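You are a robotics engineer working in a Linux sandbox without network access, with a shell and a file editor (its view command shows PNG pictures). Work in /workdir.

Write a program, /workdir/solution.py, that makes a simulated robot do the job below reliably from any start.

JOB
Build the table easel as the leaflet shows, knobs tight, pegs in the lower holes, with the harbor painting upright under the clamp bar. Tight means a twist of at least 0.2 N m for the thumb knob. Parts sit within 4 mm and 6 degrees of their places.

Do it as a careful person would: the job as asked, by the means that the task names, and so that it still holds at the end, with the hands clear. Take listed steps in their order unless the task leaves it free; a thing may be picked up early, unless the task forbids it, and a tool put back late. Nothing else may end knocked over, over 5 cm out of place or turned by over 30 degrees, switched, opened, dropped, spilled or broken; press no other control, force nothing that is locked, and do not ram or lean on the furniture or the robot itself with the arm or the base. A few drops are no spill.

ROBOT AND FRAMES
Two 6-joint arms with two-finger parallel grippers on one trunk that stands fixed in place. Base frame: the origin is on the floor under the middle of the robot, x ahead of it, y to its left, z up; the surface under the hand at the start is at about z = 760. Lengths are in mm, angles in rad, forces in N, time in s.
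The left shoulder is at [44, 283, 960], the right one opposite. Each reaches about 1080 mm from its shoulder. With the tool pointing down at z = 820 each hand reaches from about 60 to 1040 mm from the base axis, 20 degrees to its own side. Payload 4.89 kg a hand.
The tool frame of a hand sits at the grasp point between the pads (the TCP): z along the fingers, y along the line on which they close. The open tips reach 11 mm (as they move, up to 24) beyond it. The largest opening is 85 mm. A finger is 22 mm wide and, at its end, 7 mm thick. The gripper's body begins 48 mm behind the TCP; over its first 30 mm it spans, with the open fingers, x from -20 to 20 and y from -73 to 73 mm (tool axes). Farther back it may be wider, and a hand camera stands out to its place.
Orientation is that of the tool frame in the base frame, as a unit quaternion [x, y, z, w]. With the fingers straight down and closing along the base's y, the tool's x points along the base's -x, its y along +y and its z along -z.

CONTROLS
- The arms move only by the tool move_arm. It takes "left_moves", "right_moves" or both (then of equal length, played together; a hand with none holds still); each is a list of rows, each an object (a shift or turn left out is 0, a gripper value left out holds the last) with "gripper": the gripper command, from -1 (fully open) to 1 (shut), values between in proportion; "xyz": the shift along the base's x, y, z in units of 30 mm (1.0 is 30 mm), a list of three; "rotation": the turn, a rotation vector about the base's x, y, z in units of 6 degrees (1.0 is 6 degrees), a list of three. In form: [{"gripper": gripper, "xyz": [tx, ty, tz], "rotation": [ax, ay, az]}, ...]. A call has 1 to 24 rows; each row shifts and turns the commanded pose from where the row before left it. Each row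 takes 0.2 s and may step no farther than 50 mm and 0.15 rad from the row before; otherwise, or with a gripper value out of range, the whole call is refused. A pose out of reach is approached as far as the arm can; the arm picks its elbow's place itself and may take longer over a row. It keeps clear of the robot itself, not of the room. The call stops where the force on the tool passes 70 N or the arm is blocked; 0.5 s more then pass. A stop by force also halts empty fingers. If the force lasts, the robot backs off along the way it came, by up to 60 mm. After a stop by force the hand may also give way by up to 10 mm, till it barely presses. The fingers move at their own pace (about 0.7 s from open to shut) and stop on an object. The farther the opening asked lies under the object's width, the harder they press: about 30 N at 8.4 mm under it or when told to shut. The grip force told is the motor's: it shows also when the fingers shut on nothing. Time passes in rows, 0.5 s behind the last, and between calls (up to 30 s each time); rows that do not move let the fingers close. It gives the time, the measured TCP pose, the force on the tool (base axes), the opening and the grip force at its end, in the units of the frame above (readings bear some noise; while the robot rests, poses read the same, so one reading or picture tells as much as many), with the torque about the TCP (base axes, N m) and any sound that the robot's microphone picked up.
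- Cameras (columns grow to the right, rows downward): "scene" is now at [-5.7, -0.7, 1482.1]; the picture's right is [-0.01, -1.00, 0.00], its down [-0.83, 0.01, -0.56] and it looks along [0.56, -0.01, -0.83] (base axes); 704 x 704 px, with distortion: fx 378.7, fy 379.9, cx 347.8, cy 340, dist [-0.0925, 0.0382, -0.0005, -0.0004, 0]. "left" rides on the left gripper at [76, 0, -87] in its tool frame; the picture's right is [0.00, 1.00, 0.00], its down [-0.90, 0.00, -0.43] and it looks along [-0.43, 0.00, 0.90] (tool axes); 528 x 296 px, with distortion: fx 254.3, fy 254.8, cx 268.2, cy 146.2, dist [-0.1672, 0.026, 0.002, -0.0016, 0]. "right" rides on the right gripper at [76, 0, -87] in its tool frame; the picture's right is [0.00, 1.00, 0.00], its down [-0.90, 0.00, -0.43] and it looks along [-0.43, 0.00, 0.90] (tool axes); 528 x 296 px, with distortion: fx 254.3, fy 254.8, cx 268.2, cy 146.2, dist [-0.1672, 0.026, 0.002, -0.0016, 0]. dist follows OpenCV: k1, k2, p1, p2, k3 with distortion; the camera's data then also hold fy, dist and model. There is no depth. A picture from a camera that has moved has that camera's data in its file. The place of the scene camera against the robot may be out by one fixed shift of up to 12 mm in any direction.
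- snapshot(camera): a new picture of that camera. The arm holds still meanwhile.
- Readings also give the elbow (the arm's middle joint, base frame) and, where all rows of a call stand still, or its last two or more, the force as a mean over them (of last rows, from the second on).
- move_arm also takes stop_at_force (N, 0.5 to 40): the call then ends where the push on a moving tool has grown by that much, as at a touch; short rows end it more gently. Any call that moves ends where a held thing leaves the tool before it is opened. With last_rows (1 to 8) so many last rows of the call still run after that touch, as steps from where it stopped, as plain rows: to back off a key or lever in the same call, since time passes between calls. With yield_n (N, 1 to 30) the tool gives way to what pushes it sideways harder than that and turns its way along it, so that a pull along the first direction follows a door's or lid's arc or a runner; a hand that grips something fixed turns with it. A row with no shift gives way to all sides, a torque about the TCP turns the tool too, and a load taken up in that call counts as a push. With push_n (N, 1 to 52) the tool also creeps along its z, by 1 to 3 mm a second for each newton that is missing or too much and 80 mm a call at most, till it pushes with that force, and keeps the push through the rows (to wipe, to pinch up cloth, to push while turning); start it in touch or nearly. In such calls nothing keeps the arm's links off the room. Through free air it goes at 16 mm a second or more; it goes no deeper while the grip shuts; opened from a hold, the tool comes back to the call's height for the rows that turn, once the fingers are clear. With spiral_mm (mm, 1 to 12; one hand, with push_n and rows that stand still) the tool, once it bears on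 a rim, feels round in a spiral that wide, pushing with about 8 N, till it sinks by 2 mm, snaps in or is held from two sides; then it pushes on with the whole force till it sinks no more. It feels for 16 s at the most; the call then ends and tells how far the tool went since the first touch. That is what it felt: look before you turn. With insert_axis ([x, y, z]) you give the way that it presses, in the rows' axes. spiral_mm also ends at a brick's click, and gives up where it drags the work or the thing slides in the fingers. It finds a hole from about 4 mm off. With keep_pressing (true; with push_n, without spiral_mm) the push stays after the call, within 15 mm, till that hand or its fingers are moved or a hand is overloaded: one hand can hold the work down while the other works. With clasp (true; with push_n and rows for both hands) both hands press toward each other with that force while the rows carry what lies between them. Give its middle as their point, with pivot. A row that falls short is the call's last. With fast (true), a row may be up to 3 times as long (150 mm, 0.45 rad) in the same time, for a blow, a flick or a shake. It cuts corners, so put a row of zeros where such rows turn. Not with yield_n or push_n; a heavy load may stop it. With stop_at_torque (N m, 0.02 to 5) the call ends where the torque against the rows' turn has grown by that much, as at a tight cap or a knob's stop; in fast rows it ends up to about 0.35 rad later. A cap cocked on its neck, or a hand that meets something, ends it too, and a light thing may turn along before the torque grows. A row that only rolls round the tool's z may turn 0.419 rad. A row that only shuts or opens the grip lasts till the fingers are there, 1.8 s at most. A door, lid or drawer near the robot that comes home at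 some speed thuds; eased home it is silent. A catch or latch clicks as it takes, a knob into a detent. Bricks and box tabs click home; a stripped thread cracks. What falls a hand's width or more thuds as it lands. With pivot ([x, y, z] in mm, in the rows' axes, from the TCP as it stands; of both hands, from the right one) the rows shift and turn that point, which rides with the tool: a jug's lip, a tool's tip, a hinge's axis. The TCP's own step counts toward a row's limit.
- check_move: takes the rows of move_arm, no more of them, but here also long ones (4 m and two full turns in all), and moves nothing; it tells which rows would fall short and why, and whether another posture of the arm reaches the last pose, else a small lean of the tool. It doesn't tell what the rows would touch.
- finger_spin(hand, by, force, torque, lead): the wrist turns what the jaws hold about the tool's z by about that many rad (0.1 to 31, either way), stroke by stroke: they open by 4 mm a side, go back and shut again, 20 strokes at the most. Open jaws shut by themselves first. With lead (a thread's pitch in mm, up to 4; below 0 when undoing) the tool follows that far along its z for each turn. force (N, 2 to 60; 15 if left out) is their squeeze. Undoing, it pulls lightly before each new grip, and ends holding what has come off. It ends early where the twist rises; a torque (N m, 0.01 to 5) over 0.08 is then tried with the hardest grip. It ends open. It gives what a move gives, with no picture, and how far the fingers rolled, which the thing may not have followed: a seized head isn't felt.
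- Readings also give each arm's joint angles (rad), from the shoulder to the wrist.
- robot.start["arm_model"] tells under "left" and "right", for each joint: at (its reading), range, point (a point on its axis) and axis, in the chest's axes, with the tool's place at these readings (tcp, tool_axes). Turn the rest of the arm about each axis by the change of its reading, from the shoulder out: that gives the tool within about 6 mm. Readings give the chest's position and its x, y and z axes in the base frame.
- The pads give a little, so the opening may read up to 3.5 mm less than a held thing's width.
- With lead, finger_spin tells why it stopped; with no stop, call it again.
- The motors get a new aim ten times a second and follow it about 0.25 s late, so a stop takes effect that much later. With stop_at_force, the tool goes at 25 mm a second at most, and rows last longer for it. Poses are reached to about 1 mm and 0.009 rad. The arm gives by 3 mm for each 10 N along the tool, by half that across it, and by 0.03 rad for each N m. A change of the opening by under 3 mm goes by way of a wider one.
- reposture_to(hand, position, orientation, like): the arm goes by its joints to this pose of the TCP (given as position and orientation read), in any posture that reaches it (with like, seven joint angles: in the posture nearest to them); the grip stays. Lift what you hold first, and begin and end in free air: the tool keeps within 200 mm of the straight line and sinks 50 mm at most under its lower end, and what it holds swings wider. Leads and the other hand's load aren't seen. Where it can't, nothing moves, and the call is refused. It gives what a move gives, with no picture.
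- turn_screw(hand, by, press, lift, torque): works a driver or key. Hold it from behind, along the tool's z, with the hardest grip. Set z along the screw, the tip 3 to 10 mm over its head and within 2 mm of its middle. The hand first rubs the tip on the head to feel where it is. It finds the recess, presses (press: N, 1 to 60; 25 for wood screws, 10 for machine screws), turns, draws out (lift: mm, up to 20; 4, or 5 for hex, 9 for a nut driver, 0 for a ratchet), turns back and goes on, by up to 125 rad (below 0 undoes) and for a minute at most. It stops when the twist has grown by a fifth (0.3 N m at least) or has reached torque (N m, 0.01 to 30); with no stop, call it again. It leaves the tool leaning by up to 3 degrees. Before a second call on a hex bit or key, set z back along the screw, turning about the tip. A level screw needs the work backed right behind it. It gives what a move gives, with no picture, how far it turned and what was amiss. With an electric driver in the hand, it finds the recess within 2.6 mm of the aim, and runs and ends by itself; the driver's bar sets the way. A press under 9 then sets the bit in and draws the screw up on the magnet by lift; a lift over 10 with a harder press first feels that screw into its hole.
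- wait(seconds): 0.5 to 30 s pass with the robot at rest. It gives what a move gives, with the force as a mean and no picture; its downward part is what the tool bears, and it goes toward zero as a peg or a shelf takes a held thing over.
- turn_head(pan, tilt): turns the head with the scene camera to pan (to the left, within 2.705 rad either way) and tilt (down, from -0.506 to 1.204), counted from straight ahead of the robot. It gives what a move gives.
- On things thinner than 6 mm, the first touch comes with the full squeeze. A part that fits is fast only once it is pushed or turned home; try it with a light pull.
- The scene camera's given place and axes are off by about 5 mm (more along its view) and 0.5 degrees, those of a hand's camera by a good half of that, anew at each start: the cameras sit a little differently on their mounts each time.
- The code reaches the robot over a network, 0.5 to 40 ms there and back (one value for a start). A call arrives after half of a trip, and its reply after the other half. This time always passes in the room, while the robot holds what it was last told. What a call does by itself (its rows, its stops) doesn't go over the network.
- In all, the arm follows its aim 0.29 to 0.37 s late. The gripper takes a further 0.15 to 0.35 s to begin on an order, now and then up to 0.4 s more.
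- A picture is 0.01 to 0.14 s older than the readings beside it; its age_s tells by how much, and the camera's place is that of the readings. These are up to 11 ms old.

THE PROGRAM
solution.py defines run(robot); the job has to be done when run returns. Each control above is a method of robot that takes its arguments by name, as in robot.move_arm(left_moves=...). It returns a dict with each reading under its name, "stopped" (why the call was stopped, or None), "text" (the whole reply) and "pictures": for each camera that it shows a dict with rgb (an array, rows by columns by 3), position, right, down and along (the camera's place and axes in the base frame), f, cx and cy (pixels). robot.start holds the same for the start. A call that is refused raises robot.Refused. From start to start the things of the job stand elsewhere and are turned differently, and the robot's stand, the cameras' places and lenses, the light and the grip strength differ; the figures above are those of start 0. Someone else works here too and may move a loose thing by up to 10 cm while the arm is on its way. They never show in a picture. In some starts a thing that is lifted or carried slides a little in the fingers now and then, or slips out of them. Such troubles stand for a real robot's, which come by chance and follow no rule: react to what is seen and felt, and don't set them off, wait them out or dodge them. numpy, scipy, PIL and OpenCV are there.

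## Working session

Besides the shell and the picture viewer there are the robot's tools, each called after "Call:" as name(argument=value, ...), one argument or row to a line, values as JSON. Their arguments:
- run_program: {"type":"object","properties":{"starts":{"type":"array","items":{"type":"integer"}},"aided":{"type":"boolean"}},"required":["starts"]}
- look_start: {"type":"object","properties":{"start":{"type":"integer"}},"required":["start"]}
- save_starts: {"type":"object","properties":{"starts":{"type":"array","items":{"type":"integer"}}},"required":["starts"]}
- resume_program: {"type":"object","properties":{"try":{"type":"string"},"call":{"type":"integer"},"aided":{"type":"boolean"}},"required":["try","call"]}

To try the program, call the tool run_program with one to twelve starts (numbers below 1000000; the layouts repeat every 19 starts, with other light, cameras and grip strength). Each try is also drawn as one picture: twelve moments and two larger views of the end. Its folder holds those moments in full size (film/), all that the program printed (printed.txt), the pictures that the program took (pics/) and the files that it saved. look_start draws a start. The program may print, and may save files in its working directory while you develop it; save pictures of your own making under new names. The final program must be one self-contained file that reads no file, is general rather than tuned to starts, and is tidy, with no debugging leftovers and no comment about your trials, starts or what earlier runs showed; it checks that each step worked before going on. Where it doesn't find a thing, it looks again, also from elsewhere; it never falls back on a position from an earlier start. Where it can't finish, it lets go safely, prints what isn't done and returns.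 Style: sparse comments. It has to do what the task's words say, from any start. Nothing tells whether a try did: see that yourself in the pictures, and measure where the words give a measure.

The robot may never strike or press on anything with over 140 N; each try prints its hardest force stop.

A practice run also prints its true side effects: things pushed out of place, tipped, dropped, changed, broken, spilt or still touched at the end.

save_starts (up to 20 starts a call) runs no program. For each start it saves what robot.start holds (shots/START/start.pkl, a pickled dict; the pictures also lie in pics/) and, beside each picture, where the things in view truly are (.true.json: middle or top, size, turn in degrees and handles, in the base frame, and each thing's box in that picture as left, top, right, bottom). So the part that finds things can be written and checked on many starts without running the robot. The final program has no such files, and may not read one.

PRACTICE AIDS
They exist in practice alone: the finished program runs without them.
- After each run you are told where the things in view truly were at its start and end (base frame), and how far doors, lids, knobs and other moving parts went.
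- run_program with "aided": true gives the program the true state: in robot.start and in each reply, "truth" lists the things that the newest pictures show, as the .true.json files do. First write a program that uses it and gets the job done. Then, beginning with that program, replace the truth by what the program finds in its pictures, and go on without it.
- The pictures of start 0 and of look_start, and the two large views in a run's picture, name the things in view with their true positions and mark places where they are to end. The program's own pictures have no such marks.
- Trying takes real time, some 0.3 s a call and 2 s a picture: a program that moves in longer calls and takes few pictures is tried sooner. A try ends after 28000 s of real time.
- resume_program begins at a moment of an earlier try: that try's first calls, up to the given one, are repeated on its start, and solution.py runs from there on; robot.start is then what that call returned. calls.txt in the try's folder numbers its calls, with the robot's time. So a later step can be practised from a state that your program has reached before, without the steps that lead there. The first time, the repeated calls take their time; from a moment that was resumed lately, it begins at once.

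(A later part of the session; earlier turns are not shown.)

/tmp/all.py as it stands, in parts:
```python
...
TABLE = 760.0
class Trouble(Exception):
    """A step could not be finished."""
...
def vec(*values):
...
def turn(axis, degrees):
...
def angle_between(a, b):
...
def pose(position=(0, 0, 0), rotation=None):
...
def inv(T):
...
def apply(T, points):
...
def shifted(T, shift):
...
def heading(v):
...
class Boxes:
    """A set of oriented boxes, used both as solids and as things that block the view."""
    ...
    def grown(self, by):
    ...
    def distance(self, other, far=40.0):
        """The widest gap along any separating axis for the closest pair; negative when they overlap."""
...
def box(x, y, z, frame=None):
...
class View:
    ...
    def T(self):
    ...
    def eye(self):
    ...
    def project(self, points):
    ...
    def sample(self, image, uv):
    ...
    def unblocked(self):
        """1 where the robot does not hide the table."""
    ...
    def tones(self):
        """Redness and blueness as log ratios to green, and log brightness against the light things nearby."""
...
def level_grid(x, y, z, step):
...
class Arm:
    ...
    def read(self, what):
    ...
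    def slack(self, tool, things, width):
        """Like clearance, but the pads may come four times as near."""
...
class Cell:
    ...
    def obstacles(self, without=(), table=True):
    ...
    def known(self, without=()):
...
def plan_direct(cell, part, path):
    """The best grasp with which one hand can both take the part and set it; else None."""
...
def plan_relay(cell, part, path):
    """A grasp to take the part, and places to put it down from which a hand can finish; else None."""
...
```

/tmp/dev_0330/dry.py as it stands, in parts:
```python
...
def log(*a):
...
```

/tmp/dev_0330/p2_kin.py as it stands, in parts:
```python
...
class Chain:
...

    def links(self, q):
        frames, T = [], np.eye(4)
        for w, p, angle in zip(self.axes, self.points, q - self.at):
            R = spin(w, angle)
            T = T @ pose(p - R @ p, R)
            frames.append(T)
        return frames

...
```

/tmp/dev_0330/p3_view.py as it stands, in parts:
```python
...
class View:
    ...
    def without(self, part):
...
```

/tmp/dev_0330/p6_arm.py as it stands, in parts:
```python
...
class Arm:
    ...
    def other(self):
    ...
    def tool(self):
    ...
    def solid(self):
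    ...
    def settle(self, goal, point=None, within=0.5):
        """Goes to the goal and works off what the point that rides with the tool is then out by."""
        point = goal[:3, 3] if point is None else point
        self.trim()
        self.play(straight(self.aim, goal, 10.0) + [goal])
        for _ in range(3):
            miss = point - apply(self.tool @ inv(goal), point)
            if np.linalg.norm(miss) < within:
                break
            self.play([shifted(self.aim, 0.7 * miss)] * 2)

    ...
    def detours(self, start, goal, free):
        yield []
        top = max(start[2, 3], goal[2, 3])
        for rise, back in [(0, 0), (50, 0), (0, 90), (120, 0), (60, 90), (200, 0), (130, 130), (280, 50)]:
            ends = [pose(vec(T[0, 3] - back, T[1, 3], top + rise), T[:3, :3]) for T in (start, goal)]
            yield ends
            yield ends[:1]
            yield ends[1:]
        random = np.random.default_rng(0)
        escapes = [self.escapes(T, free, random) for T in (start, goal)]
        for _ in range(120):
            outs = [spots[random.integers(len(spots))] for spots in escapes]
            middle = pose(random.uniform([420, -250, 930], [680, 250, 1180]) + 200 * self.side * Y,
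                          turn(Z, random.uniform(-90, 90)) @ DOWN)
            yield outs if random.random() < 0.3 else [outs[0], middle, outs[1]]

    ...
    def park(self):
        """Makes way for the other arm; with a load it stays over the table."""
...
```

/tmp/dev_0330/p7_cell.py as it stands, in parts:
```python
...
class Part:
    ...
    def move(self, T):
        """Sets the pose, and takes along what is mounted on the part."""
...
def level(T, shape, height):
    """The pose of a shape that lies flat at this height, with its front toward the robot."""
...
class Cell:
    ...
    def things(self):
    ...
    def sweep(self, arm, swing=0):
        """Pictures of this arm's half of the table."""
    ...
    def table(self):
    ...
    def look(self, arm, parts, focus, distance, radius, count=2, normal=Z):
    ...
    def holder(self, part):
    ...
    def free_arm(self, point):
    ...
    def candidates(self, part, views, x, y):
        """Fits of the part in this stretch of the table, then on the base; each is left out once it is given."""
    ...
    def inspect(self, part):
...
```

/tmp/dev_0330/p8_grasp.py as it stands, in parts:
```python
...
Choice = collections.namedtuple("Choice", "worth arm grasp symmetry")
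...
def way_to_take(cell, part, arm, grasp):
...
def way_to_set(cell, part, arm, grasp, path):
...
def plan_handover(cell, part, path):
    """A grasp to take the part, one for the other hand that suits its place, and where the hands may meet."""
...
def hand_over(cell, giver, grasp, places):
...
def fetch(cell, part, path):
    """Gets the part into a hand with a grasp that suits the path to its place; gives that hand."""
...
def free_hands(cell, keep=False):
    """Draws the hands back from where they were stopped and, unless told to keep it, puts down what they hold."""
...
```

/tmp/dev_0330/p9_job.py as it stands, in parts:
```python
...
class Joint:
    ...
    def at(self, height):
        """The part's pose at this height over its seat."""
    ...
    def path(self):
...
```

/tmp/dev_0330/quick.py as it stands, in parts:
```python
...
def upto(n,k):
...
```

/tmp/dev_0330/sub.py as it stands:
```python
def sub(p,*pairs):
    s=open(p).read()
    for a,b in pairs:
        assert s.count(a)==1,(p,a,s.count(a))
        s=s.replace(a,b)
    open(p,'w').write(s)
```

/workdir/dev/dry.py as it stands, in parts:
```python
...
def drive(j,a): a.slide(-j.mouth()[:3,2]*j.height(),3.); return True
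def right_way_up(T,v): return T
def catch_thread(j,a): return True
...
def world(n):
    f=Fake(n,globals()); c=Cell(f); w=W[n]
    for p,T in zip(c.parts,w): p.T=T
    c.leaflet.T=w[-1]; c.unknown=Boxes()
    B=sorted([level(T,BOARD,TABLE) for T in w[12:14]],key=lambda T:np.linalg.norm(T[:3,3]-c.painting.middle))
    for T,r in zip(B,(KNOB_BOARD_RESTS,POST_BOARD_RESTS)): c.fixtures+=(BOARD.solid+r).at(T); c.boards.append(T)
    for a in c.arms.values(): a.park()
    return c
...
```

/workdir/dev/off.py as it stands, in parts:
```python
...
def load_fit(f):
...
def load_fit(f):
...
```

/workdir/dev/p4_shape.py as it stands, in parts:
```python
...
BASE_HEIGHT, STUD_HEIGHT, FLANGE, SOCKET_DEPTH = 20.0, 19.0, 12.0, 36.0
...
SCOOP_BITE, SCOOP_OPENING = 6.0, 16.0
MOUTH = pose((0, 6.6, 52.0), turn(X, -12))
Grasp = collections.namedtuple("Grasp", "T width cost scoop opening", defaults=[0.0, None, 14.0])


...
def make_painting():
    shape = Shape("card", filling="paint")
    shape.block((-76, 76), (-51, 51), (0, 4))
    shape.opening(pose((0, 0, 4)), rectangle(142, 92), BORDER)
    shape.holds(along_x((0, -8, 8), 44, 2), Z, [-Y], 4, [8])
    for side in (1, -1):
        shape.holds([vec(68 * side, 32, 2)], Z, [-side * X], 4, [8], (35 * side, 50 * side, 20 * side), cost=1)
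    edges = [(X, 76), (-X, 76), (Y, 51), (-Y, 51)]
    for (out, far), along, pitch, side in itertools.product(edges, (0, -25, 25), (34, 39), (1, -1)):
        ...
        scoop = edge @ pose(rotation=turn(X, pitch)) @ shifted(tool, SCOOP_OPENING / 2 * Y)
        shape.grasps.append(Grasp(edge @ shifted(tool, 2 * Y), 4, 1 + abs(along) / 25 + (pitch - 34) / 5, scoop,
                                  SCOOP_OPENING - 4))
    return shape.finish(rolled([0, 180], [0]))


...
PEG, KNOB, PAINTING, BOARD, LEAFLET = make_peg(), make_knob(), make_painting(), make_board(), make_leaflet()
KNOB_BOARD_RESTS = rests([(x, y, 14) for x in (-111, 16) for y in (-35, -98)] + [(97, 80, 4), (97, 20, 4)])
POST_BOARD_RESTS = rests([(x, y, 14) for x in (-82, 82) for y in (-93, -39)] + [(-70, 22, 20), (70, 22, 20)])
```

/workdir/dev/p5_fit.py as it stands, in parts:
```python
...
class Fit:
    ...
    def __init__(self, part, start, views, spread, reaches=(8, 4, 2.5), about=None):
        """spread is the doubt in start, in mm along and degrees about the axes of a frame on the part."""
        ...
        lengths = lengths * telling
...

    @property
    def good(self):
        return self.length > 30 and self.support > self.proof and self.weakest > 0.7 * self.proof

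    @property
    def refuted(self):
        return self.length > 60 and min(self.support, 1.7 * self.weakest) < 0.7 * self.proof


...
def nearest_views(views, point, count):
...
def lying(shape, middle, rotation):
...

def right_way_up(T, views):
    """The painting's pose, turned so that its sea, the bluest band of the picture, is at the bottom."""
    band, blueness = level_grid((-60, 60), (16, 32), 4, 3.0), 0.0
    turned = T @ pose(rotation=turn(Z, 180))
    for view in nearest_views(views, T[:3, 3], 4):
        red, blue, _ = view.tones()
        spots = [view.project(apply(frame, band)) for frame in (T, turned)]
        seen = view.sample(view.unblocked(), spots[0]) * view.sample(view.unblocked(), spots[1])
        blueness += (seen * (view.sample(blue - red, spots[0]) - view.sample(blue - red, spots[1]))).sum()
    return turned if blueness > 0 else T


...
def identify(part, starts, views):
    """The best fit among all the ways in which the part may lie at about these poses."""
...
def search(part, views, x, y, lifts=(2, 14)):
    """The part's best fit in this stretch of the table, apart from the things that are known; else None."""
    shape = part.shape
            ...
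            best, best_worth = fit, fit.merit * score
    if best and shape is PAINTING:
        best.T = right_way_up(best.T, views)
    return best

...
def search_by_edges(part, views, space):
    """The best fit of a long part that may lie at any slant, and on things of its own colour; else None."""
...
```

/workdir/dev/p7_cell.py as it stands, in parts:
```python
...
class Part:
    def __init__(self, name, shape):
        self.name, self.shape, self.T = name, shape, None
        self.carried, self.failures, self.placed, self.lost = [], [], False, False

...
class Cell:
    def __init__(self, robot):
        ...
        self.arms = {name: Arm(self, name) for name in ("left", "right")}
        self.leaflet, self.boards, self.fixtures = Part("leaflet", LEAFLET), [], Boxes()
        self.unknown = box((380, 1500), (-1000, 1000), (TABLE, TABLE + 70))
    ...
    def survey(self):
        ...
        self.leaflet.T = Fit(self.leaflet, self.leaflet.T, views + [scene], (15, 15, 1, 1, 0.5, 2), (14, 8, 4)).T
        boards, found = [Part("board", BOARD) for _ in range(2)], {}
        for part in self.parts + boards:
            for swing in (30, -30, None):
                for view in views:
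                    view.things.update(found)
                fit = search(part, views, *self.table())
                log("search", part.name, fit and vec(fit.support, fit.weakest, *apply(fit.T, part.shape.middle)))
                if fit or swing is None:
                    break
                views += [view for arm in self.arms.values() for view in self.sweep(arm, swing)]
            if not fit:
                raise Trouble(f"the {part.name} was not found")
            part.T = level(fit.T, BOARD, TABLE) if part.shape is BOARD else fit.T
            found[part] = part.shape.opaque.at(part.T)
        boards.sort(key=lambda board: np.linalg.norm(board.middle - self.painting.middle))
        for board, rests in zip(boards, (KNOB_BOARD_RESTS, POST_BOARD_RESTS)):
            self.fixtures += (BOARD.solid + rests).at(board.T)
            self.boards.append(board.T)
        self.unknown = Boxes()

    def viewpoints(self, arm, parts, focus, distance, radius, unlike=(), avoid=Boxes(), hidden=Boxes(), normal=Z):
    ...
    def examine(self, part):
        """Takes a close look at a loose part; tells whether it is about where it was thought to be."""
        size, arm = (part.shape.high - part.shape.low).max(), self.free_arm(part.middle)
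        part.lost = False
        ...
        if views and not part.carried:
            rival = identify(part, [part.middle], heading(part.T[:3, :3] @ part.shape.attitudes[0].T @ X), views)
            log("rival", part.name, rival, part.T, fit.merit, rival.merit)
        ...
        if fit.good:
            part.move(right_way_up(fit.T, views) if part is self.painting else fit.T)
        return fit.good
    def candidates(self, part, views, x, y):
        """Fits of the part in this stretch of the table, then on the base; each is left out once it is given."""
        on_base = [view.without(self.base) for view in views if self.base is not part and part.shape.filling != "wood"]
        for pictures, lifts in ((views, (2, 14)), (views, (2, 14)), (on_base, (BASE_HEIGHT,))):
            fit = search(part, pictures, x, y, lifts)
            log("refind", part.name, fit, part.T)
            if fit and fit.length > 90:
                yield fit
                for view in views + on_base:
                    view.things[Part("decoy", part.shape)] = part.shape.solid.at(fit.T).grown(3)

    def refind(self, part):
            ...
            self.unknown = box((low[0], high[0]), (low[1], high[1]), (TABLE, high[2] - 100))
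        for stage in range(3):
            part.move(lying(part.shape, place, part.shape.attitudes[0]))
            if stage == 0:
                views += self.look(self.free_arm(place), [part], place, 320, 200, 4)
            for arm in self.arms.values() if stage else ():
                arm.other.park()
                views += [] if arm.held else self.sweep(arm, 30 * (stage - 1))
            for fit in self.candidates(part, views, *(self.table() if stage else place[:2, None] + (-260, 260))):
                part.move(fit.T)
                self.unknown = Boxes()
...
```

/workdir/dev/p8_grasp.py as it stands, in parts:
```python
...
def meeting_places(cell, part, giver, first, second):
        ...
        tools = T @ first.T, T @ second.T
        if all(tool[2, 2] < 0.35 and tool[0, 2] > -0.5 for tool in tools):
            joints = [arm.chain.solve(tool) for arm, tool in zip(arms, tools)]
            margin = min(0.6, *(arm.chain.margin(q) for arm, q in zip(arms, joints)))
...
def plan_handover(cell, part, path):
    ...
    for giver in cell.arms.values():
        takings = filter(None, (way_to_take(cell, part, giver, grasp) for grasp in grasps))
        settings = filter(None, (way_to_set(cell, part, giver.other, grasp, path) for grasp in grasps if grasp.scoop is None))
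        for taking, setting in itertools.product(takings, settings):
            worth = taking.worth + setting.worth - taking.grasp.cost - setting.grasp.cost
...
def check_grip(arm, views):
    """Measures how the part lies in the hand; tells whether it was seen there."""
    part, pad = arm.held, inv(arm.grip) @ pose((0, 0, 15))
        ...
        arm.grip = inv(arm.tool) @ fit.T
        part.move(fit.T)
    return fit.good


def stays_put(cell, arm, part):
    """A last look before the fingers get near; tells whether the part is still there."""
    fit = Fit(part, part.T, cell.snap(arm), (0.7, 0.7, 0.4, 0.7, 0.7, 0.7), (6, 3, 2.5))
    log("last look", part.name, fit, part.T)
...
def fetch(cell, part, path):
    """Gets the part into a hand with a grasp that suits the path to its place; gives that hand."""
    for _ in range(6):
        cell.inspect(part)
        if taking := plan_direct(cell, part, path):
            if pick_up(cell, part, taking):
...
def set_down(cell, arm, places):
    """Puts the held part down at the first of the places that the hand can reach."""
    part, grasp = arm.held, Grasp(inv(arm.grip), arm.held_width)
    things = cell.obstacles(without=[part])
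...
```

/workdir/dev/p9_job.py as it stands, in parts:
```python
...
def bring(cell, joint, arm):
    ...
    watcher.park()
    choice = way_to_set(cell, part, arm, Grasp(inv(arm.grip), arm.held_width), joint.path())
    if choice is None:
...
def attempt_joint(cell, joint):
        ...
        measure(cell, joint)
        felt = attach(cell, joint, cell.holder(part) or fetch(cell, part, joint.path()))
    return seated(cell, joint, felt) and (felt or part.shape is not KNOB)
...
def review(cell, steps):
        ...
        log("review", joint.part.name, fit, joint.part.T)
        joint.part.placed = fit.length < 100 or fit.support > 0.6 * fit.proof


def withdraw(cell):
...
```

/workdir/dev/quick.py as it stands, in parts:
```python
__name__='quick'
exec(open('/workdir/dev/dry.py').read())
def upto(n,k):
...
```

```bash
cd /workdir && export OMP_NUM_THREADS=1 && python - <<'E'
exec(open('dev/sub.py').read())
sub('dev/p5_fit.py',
('''def right_way_up(T, views):
    """The painting's pose, turned so that its sea, the bluest band of the picture, is at the bottom."""
    band, blueness = level_grid((-60, 60), (16, 32), 4, 3.0), 0.0
    turned = T @ pose(rotation=turn(Z, 180))
    for view in nearest_views(views, T[:3, 3], 4):
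        red, blue, _ = view.tones()
        spots = [view.project(apply(frame, band)) for frame in (T, turned)]
        seen = view.sample(view.unblocked(), spots[0]) * view.sample(view.unblocked(), spots[1])
        blueness += (seen * (view.sample(blue - red, spots[0]) - view.sample(blue - red, spots[1]))).sum()
    return turned if blueness > 0 else T
''','''def upside_down(T, views):
    """Whether the painting's sea, the bluest band of the picture, is seen where this pose has its sky."""
    band, blueness, count = level_grid((-60, 60), (16, 32), 4, 3.0), 0.0, 100.0
    for view in nearest_views([v for v in views if angle_between(v.eye - T[:3, 3], T[:3, 2]) < 70], T[:3, 3], 4):
        red, blue, _ = view.tones()
        spots = [view.project(apply(frame, band)) for frame in (T, T @ HALF_TURN)]
        seen = view.sample(view.unblocked(), spots[0]) * view.sample(view.unblocked(), spots[1])
        blueness += (seen * (view.sample(blue - red, spots[0]) - view.sample(blue - red, spots[1]))).sum()
        count += seen.sum()
    BL.append((blueness / count, count))
    return blueness / count > 0.06
'''),
('''    if best and shape is PAINTING:
        best.T = right_way_up(best.T, views)
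''',''))
sub('dev/p4_shape.py',
('MOUTH = pose((0, 6.6, 52.0), turn(X, -12))\n','MOUTH = pose((0, 6.6, 52.0), turn(X, -12))\nHALF_TURN, FACE_DOWN = pose(rotation=turn(Z, 180)), pose(4 * Z, turn(X, 180))\n'))
E
cat > /tmp/t.py <<'E'
exec(open('/workdir/dev/off.py').read())
BL=[]
for f in sorted(glob.glob('/workdir/runs/01[345]_*/fit_*_7.pkl')):
    if 'views' in f or 'rival' in f: continue
    try: p,vs,a=load_fit(f)
    except Exception as e: print(f,e); continue
    upside_down(p.T,vs); print(f[14:],len(vs),'%.2f %d'%BL[-1])
E
python /tmp/t.py 2>&1 | paste - - - | column -t | head -60; grep -n "painting" runs/015_start27/printed.txt | head -30 | cut -c1-170
```

```text
8:[48 100s] search painting [   0.65    0.52  786.23 -149.4   782.03]
249:[760 1725s] == checkpoint painting
253:[775 1758s] track painting sup 0.63 weak 0.54 len 2469 d=[ 0.1  0.3 -0.8] r=[0.6 0.7 0.1]
254:[775 1758s] rival painting sup 0.63 weak 0.54 len 2469 d=[ 0.1  0.3 -0.8] r=[0.6 0.7 0.1] 1115.13 1115.12
255:[775 1758s] plan painting right 1.14 2.00 12.00 [94.5  0.   2. ] r=[ 69.3 -69.3 -69.3]
256:[780 1772s] last look painting sup 0.67 weak 0.58 len 1029 d=[-1.   0.4  0. ] r=[ 0.3 -0.5 -0. ]
257:[784 1776s] last look painting sup 0.68 weak 0.57 len 1002 d=[-0.4  0.1 -0. ] r=[0.3 0.1 0. ]
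262:[799 1799s] == checkpoint lifted painting
264:Trying again: the painting slipped out of the fingers.
269:[824 1857s] views painting sup 0.13 weak 0.08 len 2333 d=[ 0.7 -0.4 -1.5] r=[ 2.4 -0.4 -0.6]
270:[824 1857s] refind painting None [ 779.1 -136.7  773. ] r=[0. 0. 0.]
271:[824 1857s] refind painting None [ 779.1 -136.7  773. ] r=[0. 0. 0.]
272:[824 1857s] refind painting None [ 779.1 -136.7  773. ] r=[0. 0. 0.]
273:[867 1948s] views painting sup 0.11 weak 0.06 len 4160 d=[ 0.8 -0.7 -0.7] r=[ 1.8 -0.5 -0.4]
274:[867 1948s] refind painting None [ 779.1 -136.7  773. ] r=[0. 0. 0.]
275:[867 1948s] refind painting None [ 779.1 -136.7  773. ] r=[0. 0. 0.]
276:[867 1948s] refind painting None [ 779.1 -136.7  773. ] r=[0. 0. 0.]
277:[909 2042s] views painting sup 0.11 weak 0.06 len 6689 d=[ 0.1 -0.7 -1.2] r=[ 0.8 -1.  -0.6]
278:[909 2042s] refind painting None [ 779.1 -136.7  773. ] r=[0. 0. 0.]
279:[909 2042s] refind painting None [ 779.1 -136.7  773. ] r=[0. 0. 0.]
280:[909 2042s] refind painting None [ 779.1 -136.7  773. ] r=[0. 0. 0.]
281:Trying again: the painting is not to be found.
286:[931 2113s] views painting sup 0.13 weak 0.08 len 2324 d=[ 0.2 -1.9 -2.2] r=[ 0.5 -0.2 -0.6]
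287:[931 2113s] refind painting None [ 779.1 -136.7  773. ] r=[0. 0. 0.]
288:[931 2113s] refind painting None [ 779.1 -136.7  773. ] r=[0. 0. 0.]
289:[931 2113s] refind painting None [ 779.1 -136.7  773. ] r=[0. 0. 0.]
290:[975 2205s] views painting sup 0.12 weak 0.07 len 4164 d=[ 0.3 -1.3 -1.3] r=[ 0.4 -0.3 -0.7]
291:[975 2205s] refind painting None [ 779.1 -136.7  773. ] r=[0. 0. 0.]
292:[975 2205s] refind painting None [ 779.1 -136.7  773. ] r=[0. 0. 0.]
293:[975 2205s] refind painting None [ 779.1 -136.7  773. ] r=[0. 0. 0.]bash: column: command not found
```

```bash
cd /workdir && export OMP_NUM_THREADS=1 && python /tmp/t.py 2>&1 | sed 's/fit_//; s/_7.pkl//; s/^01._start//' | paste - - - - | head -60; sed -n 255,268p runs/015_start27/printed.txt | cut -c1-170; grep -n -B4 "slipped" runs/01[35]*/printed.txt | cut -c1-170
```

```text
20/0667_track 2 -0.27 580	20/0672_lastlook 1 -0.22 340	20/0676_lastlook 1 -0.08 273	20/0704_grip 3 0.00 100
20/0709_grip 3 0.00 100	20/0727_grip 2 0.00 100	20/0732_grip 2 0.00 100	20/0737_grip 2 0.00 100
20/0741_grip 2 0.00 100	20/0759_seat 2 0.00 100	20/0898_review 2 -0.18 580	32/0664_track 2 -0.26 580
32/0668_lastlook 1 -0.22 340	32/0672_lastlook 1 -0.22 339	32/0700_grip 3 -0.25 339	32/0705_grip 3 -0.24 339
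32/0728_grip 2 0.00 100	32/0733_grip 2 -0.18 333	32/0748_seat 2 -0.19 335	32/0943_review 2 -0.26 580
35/0964_track 2 -0.26 580	35/0969_lastlook 1 -0.22 340	35/0973_lastlook 1 -0.09 274	35/0999_grip 3 0.00 100
35/1005_grip 3 0.00 100	35/1027_grip 2 0.00 100	35/1032_grip 2 0.00 100	35/1036_grip 2 0.00 100
35/1041_grip 2 0.00 100	35/1055_seat 2 0.00 100	35/1188_review 2 -0.21 580	27/0775_track 2 -0.26 580
27/0780_lastlook 1 -0.22 340	27/0784_lastlook 1 -0.07 265	31/0568_track 2 -0.26 580	31/0572_lastlook 1 -0.22 340
31/0576_lastlook 1 -0.07 267	31/0600_grip 3 0.00 100	31/0606_grip 3 0.00 100	31/0626_grip 2 -0.19 307
31/0631_grip 2 -0.22 328	31/0636_grip 2 -0.22 326	31/0648_seat 2 -0.23 340	31/0982_review 2 -0.21 580
37/0837_track 2 -0.27 580	37/0841_lastlook 1 -0.23 340	37/0845_lastlook 1 -0.08 268	37/0872_grip 3 0.00 100
37/0877_grip 3 0.00 100	37/0896_grip 2 -0.26 324	37/0902_grip 2 -0.26 317	37/0917_seat 2 -0.25 340
37/1154_review 2 -0.24 580			
[775 1758s] plan painting right 1.14 2.00 12.00 [94.5  0.   2. ] r=[ 69.3 -69.3 -69.3]
[780 1772s] last look painting sup 0.67 weak 0.58 len 1029 d=[-1.   0.4  0. ] r=[ 0.3 -0.5 -0. ]
[784 1776s] last look painting sup 0.68 weak 0.57 len 1002 d=[-0.4  0.1 -0. ] r=[0.3 0.1 0. ]
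[789 1784s] scoop down stopped [-0.1  -9.11 -2.2 ] [-0.1  0.9  0.3]
[791 1788s] scoop in None [-0.1   3.09 -1.  ] [-0.4  1.1  0.1]
[795 1791s] scoop shut 9.90 [0.4 0.  2.9]
[796 1796s] scoop up 4.00 [ 0.2 -0.3  0.1]
[799 1799s] == checkpoint lifted painting
[800 1802s] STOP move_arm stopped in row 10 (right hand): the held thing left the tool; the commanded pose is now the measured one
Trying again: the painting slipped out of the fingers.
[801 1803s] == checkpoint trouble
[809 1820s] track base sup 0.66 weak 0.62 len 641 d=[-0.1 -0.1  0.1] r=[ 0. -0. -0.]
[809 1820s] track post sup 0.68 weak 0.68 len 629 d=[ 0.1 -0.1 -0.1] r=[-0.2 -0.  -0.3]
[809 1820s] track post sup 0.74 weak 0.69 len 625 d=[ 0.1 -0.1 -0.1] r=[-0.1 -0.  -0. ]
runs/013_start32/printed.txt-59-[193 514s] descent None [0.82 0.34]
runs/013_start32/printed.txt-60-[196 518s] shut 15.30 13.60 [0.2 0.2 0.6]
runs/013_start32/printed.txt-61-[199 522s] == checkpoint lifted knob
runs/013_start32/printed.txt-62-[200 524s] STOP move_arm stopped in row 10 (right hand): the held thing left the tool; the commanded pose is now the measured one
runs/013_start32/printed.txt:63:Trying again: the knob slipped out of the fingers.
--
runs/013_start32/printed.txt-286-[834 1850s] last look top rail sup 0.82 weak 0.68 len 473 d=[-0.  -1.  -0.4] r=[0.5 0.  0.1]
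runs/013_start32/printed.txt-287-[838 1854s] last look top rail sup 0.82 weak 0.73 len 460 d=[ 0.2  0.  -0.3] r=[0.4 0.2 0.1]
runs/013_start32/printed.txt-288-[843 1861s] descent None [0.33 0.2 ]
runs/013_start32/printed.txt-289-[845 1864s] shut 27.90 28 [ 0.1  0.9 -0.5]
runs/013_start32/printed.txt:290:Trying again: the top rail slipped out of the fingers.
--
runs/015_start27/printed.txt-216-[673 1562s] align 0.56 [-0.78  0.15  8.22] 0.61
runs/015_start27/printed.txt-217-[674 1564s] == checkpoint aligned peg
runs/015_start27/printed.txt-218-[678 1570s] enter stopped [-0.13 -0.84 -4.14] [ 0.3  0.3 -0.7] [-0.02 -0.02 -0.02]
runs/015_start27/printed.txt-219-[684 1579s] enter None [ 1.11  0.44 -7.84] [ 0.5  0.5 -0.5] [0.02 0.05 0.  ]
runs/015_start27/printed.txt:220:Trying again: the peg slipped out of the fingers.
--
runs/015_start27/printed.txt-260-[795 1791s] scoop shut 9.90 [0.4 0.  2.9]
runs/015_start27/printed.txt-261-[796 1796s] scoop up 4.00 [ 0.2 -0.3  0.1]
runs/015_start27/printed.txt-262-[799 1799s] == checkpoint lifted painting
runs/015_start27/printed.txt-263-[800 1802s] STOP move_arm stopped in row 10 (right hand): the held thing left the tool; the commanded pose is now the measured one
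runs/015_start27/printed.txt:264:Trying again: the painting slipped out of the fingers.
--
runs/015_start37/printed.txt-167-[492 1280s] still post sup 0.75 weak 0.74 len 417 d=[-0.1 -0.1 -0.5] r=[-0. -0. -0.]
runs/015_start37/printed.txt-168-[492 1280s] align 1.10 [0.1  0.91 8.18] 0.29
runs/015_start37/printed.txt-169-[493 1282s] == checkpoint aligned peg
runs/015_start37/printed.txt-170-[496 1287s] enter stopped [-0.19 -0.27 -3.4 ] [-0.8 -0.1  0. ] [0.   0.02 0.06]
runs/015_start37/printed.txt:171:Trying again: the peg slipped out of the fingers.
--
runs/015_start37/printed.txt-235-[708 1707s] shut 45.20 45 [-0.5  0.4 -0.2]
runs/015_start37/printed.txt-236-[711 1711s] == checkpoint lifted ledge
runs/015_start37/printed.txt-237-[712 1714s] STOP move_arm stopped in row 16 (left hand): the held thing left the tool; the commanded pose is now the measured one
runs/015_start37/printed.txt-238-[712 1714s] SOUND ['heard: thud']
runs/015_start37/printed.txt:239:Trying again: the ledge slipped out of the fingers.
```

```bash
cd /workdir && export OMP_NUM_THREADS=1 && python - <<'E'
exec(open('dev/sub.py').read())
sub('dev/p5_fit.py',('    BL.append((blueness / count, count))\n',''))
sub('dev/p7_cell.py',
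('''        boards, found = [Part("board", BOARD) for _ in range(2)], {}
        for part in self.parts + boards:
            for swing in (30, -30, None):
                for view in views:
                    view.things.update(found)
                fit = search(part, views, *self.table())
                log("search", part.name, fit and vec(fit.support, fit.weakest, *apply(fit.T, part.shape.middle)))
                if fit or swing is None:
                    break
                views += [view for arm in self.arms.values() for view in self.sweep(arm, swing)]
            if not fit:
                raise Trouble(f"the {part.name} was not found")
            part.T = level(fit.T, BOARD, TABLE) if part.shape is BOARD else fit.T
            found[part] = part.shape.opaque.at(part.T)
        boards.sort(key=lambda board: np.linalg.norm(board.middle - self.painting.middle))
        for board, rests in zip(boards, (KNOB_BOARD_RESTS, POST_BOARD_RESTS)):
            self.fixtures += (BOARD.solid + rests).at(board.T)
            self.boards.append(board.T)
        self.unknown = Boxes()
''','''        found, swings = {}, [30, -30]
        for part in self.parts + [Part("board", BOARD) for _ in range(2)]:
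            while True:
                for view in views:
                    view.things.update(found)
                fit = search(part, views, *self.table())
                log("search", part.name, fit and vec(fit.support, fit.weakest, *apply(fit.T, part.shape.middle)))
                if fit or not swings:
                    break
                swing = swings.pop()
                views += [view for arm in self.arms.values() for view in self.sweep(arm, swing)]
            if fit:
                part.T = level(fit.T, BOARD, TABLE) if part.shape is BOARD else fit.T
                found[part] = part.shape.opaque.at(part.T)
            elif part.shape is not BOARD:
                raise Trouble(f"the {part.name} was not found")
        for board in (part for part in found if part.shape is BOARD):
            with_rack = np.linalg.norm(board.middle - self.painting.middle) < 200
            self.fixtures += (BOARD.solid + (KNOB_BOARD_RESTS if with_rack else POST_BOARD_RESTS)).at(board.T)
            self.boards.append(board.T)
        self.rack, self.unknown = self.painting.T, Boxes()
'''),
('self.leaflet, self.boards, self.fixtures = Part("leaflet", LEAFLET), [], Boxes()','self.leaflet, self.boards, self.fixtures, self.rack = Part("leaflet", LEAFLET), [], Boxes(), None'),
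('size, arm = (part.shape.high - part.shape.low).max(), self.free_arm(part.middle)','size, arm = part.shape.size, self.free_arm(part.middle)'),
('identify(part, [part.middle], heading(part.T[:3, :3] @ part.shape.attitudes[0].T @ X), views)','identify(part, [part.T], views)'),
('part.move(right_way_up(fit.T, views) if part is self.painting else fit.T)','part.move(fit.T @ HALF_TURN if part is self.painting and upside_down(fit.T, views) else fit.T)'),
('''        """Fits of the part in this stretch of the table, then on the base; each is left out once it is given."""
        on_base = [view.without(self.base) for view in views if self.base is not part and part.shape.filling != "wood"]
        for pictures, lifts in ((views, (2, 14)), (views, (2, 14)), (on_base, (BASE_HEIGHT,))):
            fit = search(part, pictures, x, y, lifts)
            log("refind", part.name, fit, part.T)
            if fit and fit.length > 90:
                yield fit
                for view in views + on_base:
                    view.things[Part("decoy", part.shape)] = part.shape.solid.at(fit.T).grown(3)
''','''        """The best fit of the part over this stretch of the table, then the next best."""
        for _ in range(2):
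            fits = [search(part, views, x, y, lifts) for lifts in ((2, 14), (BASE_HEIGHT, BASE_HEIGHT + FLANGE))]
            if part.shape.size > 60:
                fits.append(search_by_edges(part, views[-12:], box(x, y, (TABLE - 3, TABLE + 320))))
            [log("refind", part.name, fit, part.T, fit and fit.merit) for fit in fits]
            fit = max((fit for fit in fits if fit and fit.length > 90), key=lambda fit: fit.merit, default=None)
            if fit is None:
                return
            yield fit
            decoy = Part("decoy", part.shape, fit.T)
            for view in views:
                view.things[decoy] = part.shape.solid.at(fit.T).grown(3)
'''),
('''    def __init__(self, name, shape):
        self.name, self.shape, self.T = name, shape, None
''','''    def __init__(self, name, shape, T=None):
        self.name, self.shape, self.T = name, shape, T
'''),
('''        for stage in range(3):
            part.move(lying(part.shape, place, part.shape.attitudes[0]))
            if stage == 0:
                views += self.look(self.free_arm(place), [part], place, 320, 200, 4)
            for arm in self.arms.values() if stage else ():
                arm.other.park()
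                views += [] if arm.held else self.sweep(arm, 30 * (stage - 1))
            for fit in self.candidates(part, views, *(self.table() if stage else place[:2, None] + (-260, 260))):
''','''        for stage in range(3):
            part.move(lying(part.shape, place, part.shape.attitudes[0]))
            for arm in (arm for arm in self.arms.values() if not arm.held):
                arm.other.park()
                count = 4 if arm is self.free_arm(place) else 2
                views += self.sweep(arm, 30 * (stage - 1)) if stage else self.look(arm, [part], place, 320, 200, count)
            for fit in self.candidates(part, views, *(self.table() if stage else place[:2, None] + (-260, 260))):
'''))
sub('dev/p4_shape.py',
('''        shape.grasps.append(Grasp(edge @ shifted(tool, 2 * Y), 4, 1 + abs(along) / 25 + (pitch - 34) / 5, scoop,
                                  SCOOP_OPENING - 4))
''','''        for side_up in (np.eye(4), FACE_DOWN):
            shape.grasps.append(Grasp(side_up @ edge @ shifted(tool, 2 * Y), 4, 1 + abs(along) / 25 + (pitch - 34) / 5,
                                      side_up @ scoop, SCOOP_OPENING - 4))
'''))
sub('dev/p8_grasp.py',
('''        part.move(fit.T)
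    return fit.good


def stays_put''','''        part.move(fit.T)
        if part.shape is PAINTING and upside_down(part.T, views):
            arm.grip, part.T = arm.grip @ HALF_TURN, part.T @ HALF_TURN
            raise Trouble("the painting is held upside down")


def stays_put'''),
('"""Measures how the part lies in the hand; tells whether it was seen there."""','"""Measures how the part lies in the hand."""'),
('''    random = np.random.default_rng(0)
    for rotation in Rotation.random(2500, random).as_matrix():
''','''    random, face_hidden = np.random.default_rng(0), part.shape is PAINTING and part.T[2, 2] < 0
    for rotation in Rotation.random(2500, random).as_matrix():
'''),
('''        if all(tool[2, 2] < 0.35 and tool[0, 2] > -0.5 for tool in tools):
''','''        if all(tool[2, 2] < 0.35 and tool[0, 2] > -0.5 for tool in tools) and (T[2, 2] > 0.4 or not face_hidden):
'''),
('''        takings = filter(None, (way_to_take(cell, part, giver, grasp) for grasp in grasps))
        settings = filter(None, (way_to_set(cell, part, giver.other, grasp, path) for grasp in grasps if grasp.scoop is None))
''','''        if cell.holder(part):
            takings = [Choice(0.0, giver, giver.grasp, np.eye(4))] if giver.held else []
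        else:
            takings = filter(None, (way_to_take(cell, part, giver, grasp) for grasp in grasps))
        settings = filter(None, (way_to_set(cell, part, giver.other, grasp, path) for grasp in grasps if grasp.scoop is None))
'''),
('''    for _ in range(3):
        views = cell.look(taker, [part], part.middle, 200, 80)
''','''    side = part.T[:3, 2] if part.shape is PAINTING and part.T[2, 2] > 0.35 else Z
    for _ in range(3):
        views = cell.look(taker, [part], part.middle, 200, 80, 2, side)
'''),
('''    for _ in range(6):
        cell.inspect(part)
''','''    if arm := cell.holder(part):
        if way_to_set(cell, part, arm, arm.grasp, path):
            return arm
        if plan := plan_handover(cell, part, path):
            arm.other.park()
            return hand_over(cell, arm, *plan[1:])
        free_hands(cell)
    for _ in range(6):
        cell.inspect(part)
'''),
('part, grasp = arm.held, Grasp(inv(arm.grip), arm.held_width)','part, grasp = arm.held, arm.grasp'))
sub('dev/p6_arm.py',
('''    def links(self, q):
''','''    @property
    def grasp(self):
        return Grasp(inv(self.grip), self.held_width)

    def links(self, q):
'''))
sub('dev/p9_job.py',
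('Grasp(inv(arm.grip), arm.held_width), joint.path())','arm.grasp, joint.path())'),
('cell.holder(part) or fetch(cell, part, joint.path())','fetch(cell, part, joint.path())'),
('''        joint.part.placed = fit.length < 100 or fit.support > 0.6 * fit.proof
''','''        joint.part.placed = fit.length < 100 or fit.support > 0.6 * fit.proof
    cell.painting.placed &= not upside_down(cell.painting.T, views)
'''))
sub('dev/dry.py',('def right_way_up(T,v): return T','def upside_down(T,v): return False'),('    c.leaflet.T=w[-1]; c.unknown=Boxes()\n','    c.leaflet.T=w[-1]; c.unknown=Boxes(); c.rack=c.painting.T\n'))
E
cat dev/t_find.py | head -40; cat dev/fake.py | head -70; sed -n 60,126p dev/p2_kin.py
```

```text
import sys; sys.path.insert(0,'/workdir/dev')
from data import *
L=[('base',BASE),('socket rail',RAIL),('ledge',LEDGE),('easel post',POST),('easel post',POST),('top rail',TOP),('clamp bar',CLAMP),('painting',PAINTING),('peg',PEG),('peg',PEG),('thumb knob',KNOB),('thumb knob',KNOB),('board',BOARD),('board',BOARD)]
for s in list(map(int,sys.argv[1:])) or STARTS:
    if s: cams,vs,sc=load_cal(s)
    else:
        cams,vs=load_run('runs/006_start0'); vs=vs[1:13]
        for c in('left','right'): w=[v for v in vs if v.cam==c]; learn_cloth(w); calibrate(w)
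    tr=truth(s); out=[]
    for n,sh in L:
        p=Part(n,sh); f=search(p,vs,(400,1000),(-760,760))
        if f is None: out.append(n+' NONE'); continue
        for v in vs: v.things[p]=sh.opaque.at(f.T)
        m=apply(f.T,sh.middle); e=min(np.linalg.norm((np.array(x['centre'])-m)[:2]) for x in tr if n in x['name'])
        out.append('%s %.0f %.2f %.2f'%(n[-4:],e,f.support,f.weakest))
    print(s,' | '.join(out),flush=True)
import pickle,numpy as np,sys,copy
from scipy.spatial.transform import Rotation
class Fake:
    class Refused(Exception): pass
    def __init__(s,n,ns):
        s.start=pickle.load(open(f'/workdir/shots/{n}/start.pkl','rb')); s.r=dict(s.start); s.ns=ns; s.rows=0
        s.ch={h:ns['Chain'](s.start['arm_model'][h],np.array(s.start['chest position'])) for h in('left','right')}
    def move_arm(s,left_moves=None,right_moves=None,**k):
        s.r=dict(s.r)
        for h,rows in(('left',left_moves),('right',right_moves)):
            for row in rows or []:
                s.rows+=1
                d=np.array(row.get('xyz',[0,0,0]))*30; w=np.radians(np.array(row.get('rotation',[0,0,0]))*6)
                assert np.linalg.norm(d)<=50 and np.linalg.norm(w)<=.15
                p=np.array(s.r[h+'_position'])+d; R=Rotation.from_rotvec(w)*Rotation.from_quat(s.r[h+'_orientation'])
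                s.r[h+'_position']=p; s.r[h+'_orientation']=R.as_quat()
                q=s.ch[h].solve(s.ns['pose'](p,R.as_matrix())); s.r[h+'_joint angles']=np.insert(q,2,0)
                if 'gripper' in row: s.r[h+'_width']=max(0,42.5-43.2*row['gripper'])
        return s.r
    def __getattr__(s,n): return lambda **k: s.r
if __name__=='__main__':
    ns={}; exec(open('/workdir/solution.py').read(),ns); f=Fake(int(sys.argv[1]),ns); ns['run'](f); print(f.rows)
        if np.linalg.norm(bend_axis) < 1e-3:
            return None
        pitch = signed_angle(w[4], bend_axis, n)
        R234 = spin(n, pitch)
        upper, fore, span = (v - n * (v @ n) for v in (
            p[2] - p[1], p[4] - p[2], wrist - R234 @ (self.wrist - p[4]) - p[1]))
        cosine = (span @ span - upper @ upper - fore @ fore) / (2 * np.linalg.norm(upper) * np.linalg.norm(fore))
        if abs(cosine) > 1:
            return None
        bent = signed_angle(upper, fore, n)
        d3 = np.sign(bent) * np.arccos(cosine) - bent
        d2 = signed_angle(upper + spin(n, d3) @ fore, span, n)
        d5 = signed_angle(w[5], R234.T @ roll_axis, w[4])
        d6 = signed_angle(w[4], spin(w[4], d5).T @ R234.T @ R @ w[4], w[5])
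        q = self.at + vec(d1, d2, d3 * np.sign(w[2] @ n), (pitch - d2 - d3) * np.sign(w[3] @ n), d5, d6)
        middle = self.limits.mean(1)
        return middle + (q - middle + np.pi) % (2 * np.pi) - np.pi

    def margin(self, q):
        """How far, in rad, the posture is from a joint's end, a straight elbow or a straight wrist."""
        if q is None:
            return -1.0
        ends = np.minimum(q - self.limits[:, 0], self.limits[:, 1] - q)
        return min(ends.min(), q[2] - 0.15, abs(np.sin(q[4])) - 0.15)

    def solids(self):
        """The links' boxes at the starting posture, each with the index of the joint that carries it."""
        p, w = self.points, self.axes
        inward = unit(p[4] - p[3])
        elbow = p[2] + inward * ((p[1] - p[2]) @ inward)
        onward, down = unit(self.wrist - p[4]), self.tool[:3, 2]
        return [(1, tube(p[1], elbow, 60) + tube(elbow + 65 * inward, p[2] - 50 * inward, 62)),
                (2, tube(p[2], p[3], 46) + tube(p[3] - 62 * inward, p[3] + 75 * inward, 44)),
                (3, tube(p[4] - 62 * onward, p[4] + 55 * onward, 44) + tube(p[4] - 60 * inward, p[4], 42)),
                (4, tube(self.wrist - 62 * down, self.wrist + 60 * down, 43) + tube(p[4], self.wrist, 42))]


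def tip_reach(width):
    return np.sqrt(57.15 ** 2 - (width / 2 - 5) ** 2) - 32.6


@functools.lru_cache(maxsize=None)
def pads(width):
    half, tip = width / 2, tip_reach(width)
    pad = box((-11, 11), (half, half + 7.5), (tip - 37, tip))
    pad += box((-11, 11), (half + 7, half + 12.5), (tip - 40, tip - 6))
    return pad + pad.at(pose(rotation=turn(Z, 180)))


@functools.lru_cache(maxsize=None)
def linkage(width):
    half, tip = width / 2, tip_reach(width)
    knee = vec(0, np.interp(width, [0, 42, 85], [58, 62, 62]), np.interp(width, [0, 42, 85], [-63, -76, -88]))
    side = box((-19, 19), (half, half + 15), (tip - 52, tip - 37))
    side += box((-14, 14), (half + 10, half + 30), (tip - 57, tip - 43))
    side += beam((0, half + 24, tip - 50), knee, X, 14, 7) + beam((0, half + 7.5, tip - 44), (0, 13, -76), X, 20, 6)
    side += beam(knee, (0, 30, -80), X, 8, 8)
    return side + side.at(pose(rotation=turn(Z, 180))) + box((-20, 20), (-40, 40), (-100, -48))


HOUSING = (tube((0, 0, -100), (0, 0, -185), 38) + box((-56, -28), (-16, 16), (-120, -80))
           + box((-15, 15), (-13, 13), (-26, 0), MOUNT) + beam((38, 0, -122), (76, 0, -104), Y, 8, 6))


@functools.lru_cache(maxsize=None)
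def hand_solid(width):
    return pads(width) + linkage(width) + HOUSING
```

```bash
cd /workdir && export OMP_NUM_THREADS=1 && cat > dev/t_drops.py <<'E'
exec(open('/workdir/dev/quick.py').read())
from scipy.optimize import minimize
def rest(c,p,xy,R,top):
    things=c.fixtures+box((380,1500),(-1000,1000),(TABLE-100,TABLE))
    things=sum((q.shape.solid.at(q.T) for q in c.known([p])),things)
    def h(a):
        RR=Rotation.from_rotvec([a[0],a[1],0]).as_matrix()@R; z=top
        for _ in range(25):
            d=p.shape.solid.at(lying(p.shape,vec(*xy,z),RR)).distance(things,300)
            if d<0.05: break
            z-=d
        return z if d>-1 else 2000
    r=minimize(h,[0,0],method='Nelder-Mead',options=dict(initial_simplex=[[0,0],[.2,0],[0,.2]],maxfev=70,xatol=.005,fatol=.1))
    return lying(p.shape,vec(*xy,r.fun),Rotation.from_rotvec([*r.x,0]).as_matrix()@R),r.fun
def sample(n,k,rng):
    c,j=upto(n,k); p=j.part
    while True:
        s=rng.choice([0,1,rng.random()],p=[.45,.3,.25]); xy=(p.middle*(1-s)+j.at(0)[:3,3]*s)[:2]+rng.normal(0,45,2)
        R=turn(Z,rng.uniform(0,360))@turn(X,90*rng.integers(4) if p.shape not in(PAINTING,) else 180*rng.integers(2))@p.shape.attitudes[0]
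        T,z=rest(c,p,xy,R,TABLE+110)
        if z<TABLE+62 and p.shape.solid.at(T).distance(LEAFLET.solid.at(c.leaflet.T))>0: p.T=T; return c,j
if __name__=='quick' and sys.argv[0].endswith('t_drops.py'):
  out=[]
  for seed in range(int(sys.argv[1]),int(sys.argv[2])):
    rng=np.random.default_rng(seed); k=[0,1,3,5,7,8,9,10,4,2,6][seed%11]; n=int(rng.choice(list(W)))
    c,j=sample(n,k,rng); p=j.part; t=time.time()
    r='direct' if plan_direct(c,p,j.path()) else 'handover' if plan_handover(c,p,j.path()) else 'relay' if plan_relay(c,p,j.path()) else 'NONE'
    takes=sum(bool(way_to_take(c,p,a,g)) for g in p.shape.grasps for a in c.arms.values()) if r=='NONE' else ''
    Rw=p.T[:3,:3]@p.shape.attitudes[0].T
    print(seed,n,p.name,r,takes,'base',apply(inv(c.base.T),p.middle).round(),'leaf',apply(inv(c.leaflet.T),p.middle).round(),'pitch %.0f upz %.2f'%(np.degrees(np.arcsin(Rw[2,0])),Rw[2,2]),'%.0fs'%(time.time()-t),flush=True)
E
(timeout 560 python dev/t_drops.py 0 99 > /tmp/d0.txt 2>&1 &  timeout 560 python dev/t_drops.py 110 209 > /tmp/d1.txt 2>&1; wait); cat /tmp/d0.txt /tmp/d1.txt | awk '{k=$3; r=($4=="rail"||$4=="bar")?$5:$4; n[k" "r]++} END{for(i in n) print i, n[i]}' | sort; grep -h "NONE\|Error" /tmp/d0.txt /tmp/d1.txt | sort -k3,3
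```

```text
clamp direct 1
clamp handover 8
knob NONE 1
knob direct 3
knob handover 12
ledge direct 2
ledge handover 7
painting NONE 2
painting handover 7
peg NONE 3
peg direct 13
post NONE 1
post direct 15
socket NONE 2
socket direct 3
socket handover 4
top direct 1
top handover 6
144 12 knob NONE 0 base [118. -99.  -7.] leaf [ 130. -229.   14.] pitch 0 upz -0.00 30s
137 17 painting NONE 0 base [292.  33.  -5.] leaf [272. -89.  15.] pitch 3 upz -1.00 7s
27 1 painting NONE 6 base [219.  33.   3.] leaf [ 220. -136.   20.] pitch -3 upz -0.97 35s
142 1 peg NONE 0 base [-53.  47.   7.] leaf [ -52. -121.   24.] pitch 8 upz 0.99 35s
3 8 peg NONE 0 base [309. -92.   9.] leaf [ 309. -211.   25.] pitch -37 upz 0.76 39s
32 9 peg NONE 0 base [456.   9.  -5.] leaf [ 445. -173.   12.] pitch 5 upz 0.94 34s
13 10 post NONE 0 base [-396. -164.   -7.] leaf [-393. -301.    7.] pitch 0 upz -0.32 53s
0 9 socket rail NONE 0 base [-328.   40.   23.] leaf [-332.  -66.   41.] pitch -14 upz -0.97 2s
121 12 socket rail NONE 0 base [-304.  178.    6.] leaf [-297.   40.   28.] pitch -0 upz -0.98 3s
```

```bash
cd /workdir && export OMP_NUM_THREADS=1 && cat > /tmp/t.py <<'E'
exec(open('/workdir/dev/t_drops.py').read())
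def case(seed):
    rng=np.random.default_rng(seed); k=[0,1,3,5,7,8,9,10,4,2,6][seed%11]; n=int(rng.choice(list(W)))
    return sample(n,k,rng)
for seed in map(int,sys.argv[1:]):
    c,j=case(seed); p=j.part; print('==',seed,p.name,p.T[:3,3],'\n',p.T[:3,:3].round(2).tolist())
    rows=[]
    for g in p.shape.grasps:
        for S in p.shape.symmetries:
            for a in c.arms.values():
                things=c.obstacles(without=[p]); tool=p.T@S@(g.T if g.scoop is None else g.scoop)
                if g.scoop is not None: tool=shifted(tool,1.5*Z)
                if tool[2,2]<0.1: rows.append((a.slack(tool,things,g.width+(6 if g.scoop is None else 12)),a,tool,g))
    rows.sort(key=lambda r:-r[0])
    for s,a,tool,g in rows[:3]: print('  %.1f'%s,a.name,g.width,tool[:3,2],why(c,a,tool,g.width+6,[p]))
E
(python /tmp/t.py 144 137 142 3 > /tmp/a.txt & python /tmp/t.py 27 32 13 0 121 > /tmp/b.txt; wait); cat /tmp/a.txt /tmp/b.txt
```

```text
== 144 knob [ 651.96 -131.18  773.1 ] 
 [[0.9, 0.0, -0.44], [0.44, -0.0, 0.9], [0.0, -1.0, -0.0]]
  -1.5 left 26 [ 0.45  0.22 -0.87] margin 0.74 | self 33 | pads-table 0.1 | pads-base0 -0.4
  -1.5 right 26 [ 0.45  0.22 -0.87] margin 0.80 | self 40 | pads-table 0.1 | pads-base0 -0.4
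  -1.5 left 26 [ 0.45  0.22 -0.87] margin 0.35 | self 33 | pads-table 0.1 | pads-base0 -0.4
== 137 painting [ 786.38 -225.84  775.55] 
 [[-0.99, 0.15, -0.06], [0.15, 0.99, -0.01], [0.05, -0.01, -1.0]]
  -3.5 left 4 [ 0.73 -0.12 -0.67] margin 0.77 | self 25 | pads-fix 1.3 | link-top rail5 -1.9
  -3.5 right 4 [ 0.73 -0.12 -0.67] margin 0.80 | self 26 | pads-fix 1.3 | link-top rail5 -1.9
  -3.5 left 4 [ 0.73 -0.12 -0.67] margin 0.77 | self 25 | pads-fix 1.3 | link-top rail5 -1.9
== 142 peg [756.17 108.74 788.49] 
 [[0.55, -0.83, -0.11], [0.84, 0.54, 0.09], [-0.01, -0.14, 0.99]]
  3.1 right 15 [-0.42  0.48 -0.78] margin 0.16 | self 40 | w2-post3 13.1
  2.1 right 15 [-0.42  0.48 -0.78] margin 0.16 | self 40 | hous-leaf 2.1 | w2-post3 13.1
  1.2 right 15 [-0.42  0.48 -0.78] margin 0.16 | self 40 | w2-post3 11.2
== 3 peg [ 661.45 -206.1   786.4 ] 
 [[-0.31, 0.69, -0.65], [-0.91, -0.4, 0.01], [-0.26, 0.6, 0.76]]
  -4.6 left 7.7 [ 0.65 -0.01 -0.76] margin 0.14 | self 26 | pads-clamp bar6 -1.1
  -4.6 right 7.7 [ 0.65 -0.01 -0.76] margin 0.45 | self 35 | pads-clamp bar6 -1.1
  -4.6 left 7.7 [ 0.65 -0.01 -0.76] margin 0.74 | self 26 | pads-clamp bar6 -1.1
== 27 painting [ 737.98 -161.58  787.85] 
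 [[0.24, -0.94, -0.24], [-0.97, -0.25, -0.01], [-0.05, 0.24, -0.97]]
  12.7 right 4 [-0.34  0.75 -0.57] margin 0.59 | self 40
  12.7 right 4 [-0.34  0.75 -0.57] margin 0.51 | self 40
  5.8 right 4 [-0.33  0.8  -0.5 ] margin 0.55 | self 40
== 32 peg [ 703.3  -393.86  774.5 ] 
 [[0.15, -0.98, -0.15], [0.93, 0.19, -0.32], [0.34, -0.09, 0.94]]
  -13.9 right 15 [-0.69 -0.17 -0.7 ] margin 0.54 | self 35 | pads-fix -1.6 | pads-top rail5 -3.5
  -13.9 right 15 [-0.69 -0.17 -0.7 ] margin 0.32 | self 35 | pads-fix -1.6 | pads-top rail5 -3.5
  -14.2 right 15 [-0.6  -0.23 -0.77] margin 0.31 | self 31 | pads-fix -1.7 | pads-top rail5 -3.5
== 13 post [504.9  378.23 772.66] 
 [[-0.31, -0.92, -0.23], [-0.07, -0.21, 0.97], [-0.95, 0.32, 0.0]]
  -5.0 left 14 [-0.31 -0.07 -0.95] margin 0.76 | self 40 | pads-table -1.3
  -5.0 left 14 [-0.31 -0.07 -0.95] margin 0.76 | self 40 | pads-table -1.3
  -5.0 left 14 [-0.31 -0.07 -0.95] margin 0.76 | self 40 | pads-table -1.3
== 0 socket rail [818.41 379.02 829.67] 
 [[0.83, -0.52, -0.19], [-0.5, -0.85, 0.16], [-0.25, -0.04, -0.97]]
  -99.6 left 12 [0.52 0.85 0.04] margin 0.23 | self -18 | link-ledge1 -2.6 | link-post3 -12.8 | fore-table -76.5 | fore-fix -45.7 | fore-post2 -46.9 | fore-post3 -0.7 | w1-table -89.6 | w1-fix -20.5 | w1-base0 6.4 | w1-post2 -0.1 | w1-post3 15.8 | w2-table -28.3 | w2-fix -10.7 | w2-base0 1.7 | w2-post2 -0.5
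  -99.7 left 12 [0.52 0.85 0.04] margin 0.23 | self -20 | link-ledge1 -2.6 | link-post3 -12.8 | fore-table -76.6 | fore-fix -45.8 | fore-post2 -46.9 | fore-post3 -0.7 | w1-table -89.7 | w1-fix -20.4 | w1-base0 6.4 | w1-post2 -0.1 | w1-post3 15.8 | w2-table -28.4 | w2-fix -10.7 | w2-base0 1.6 | w2-post2 -0.6
  -100.0 left 12 [-0.52 -0.85 -0.04] no ik
== 121 socket rail [916.23 301.39 812.3 ] 
 [[0.18, -0.96, 0.2], [-0.98, -0.18, 0.04], [-0.0, -0.21, -0.98]]
  -100.0 left 12 [-0.96 -0.18 -0.21] no ik
  -100.0 right 12 [-0.96 -0.18 -0.21] no ik
  -100.0 left 12 [-0.96 -0.18 -0.21] no ik
```

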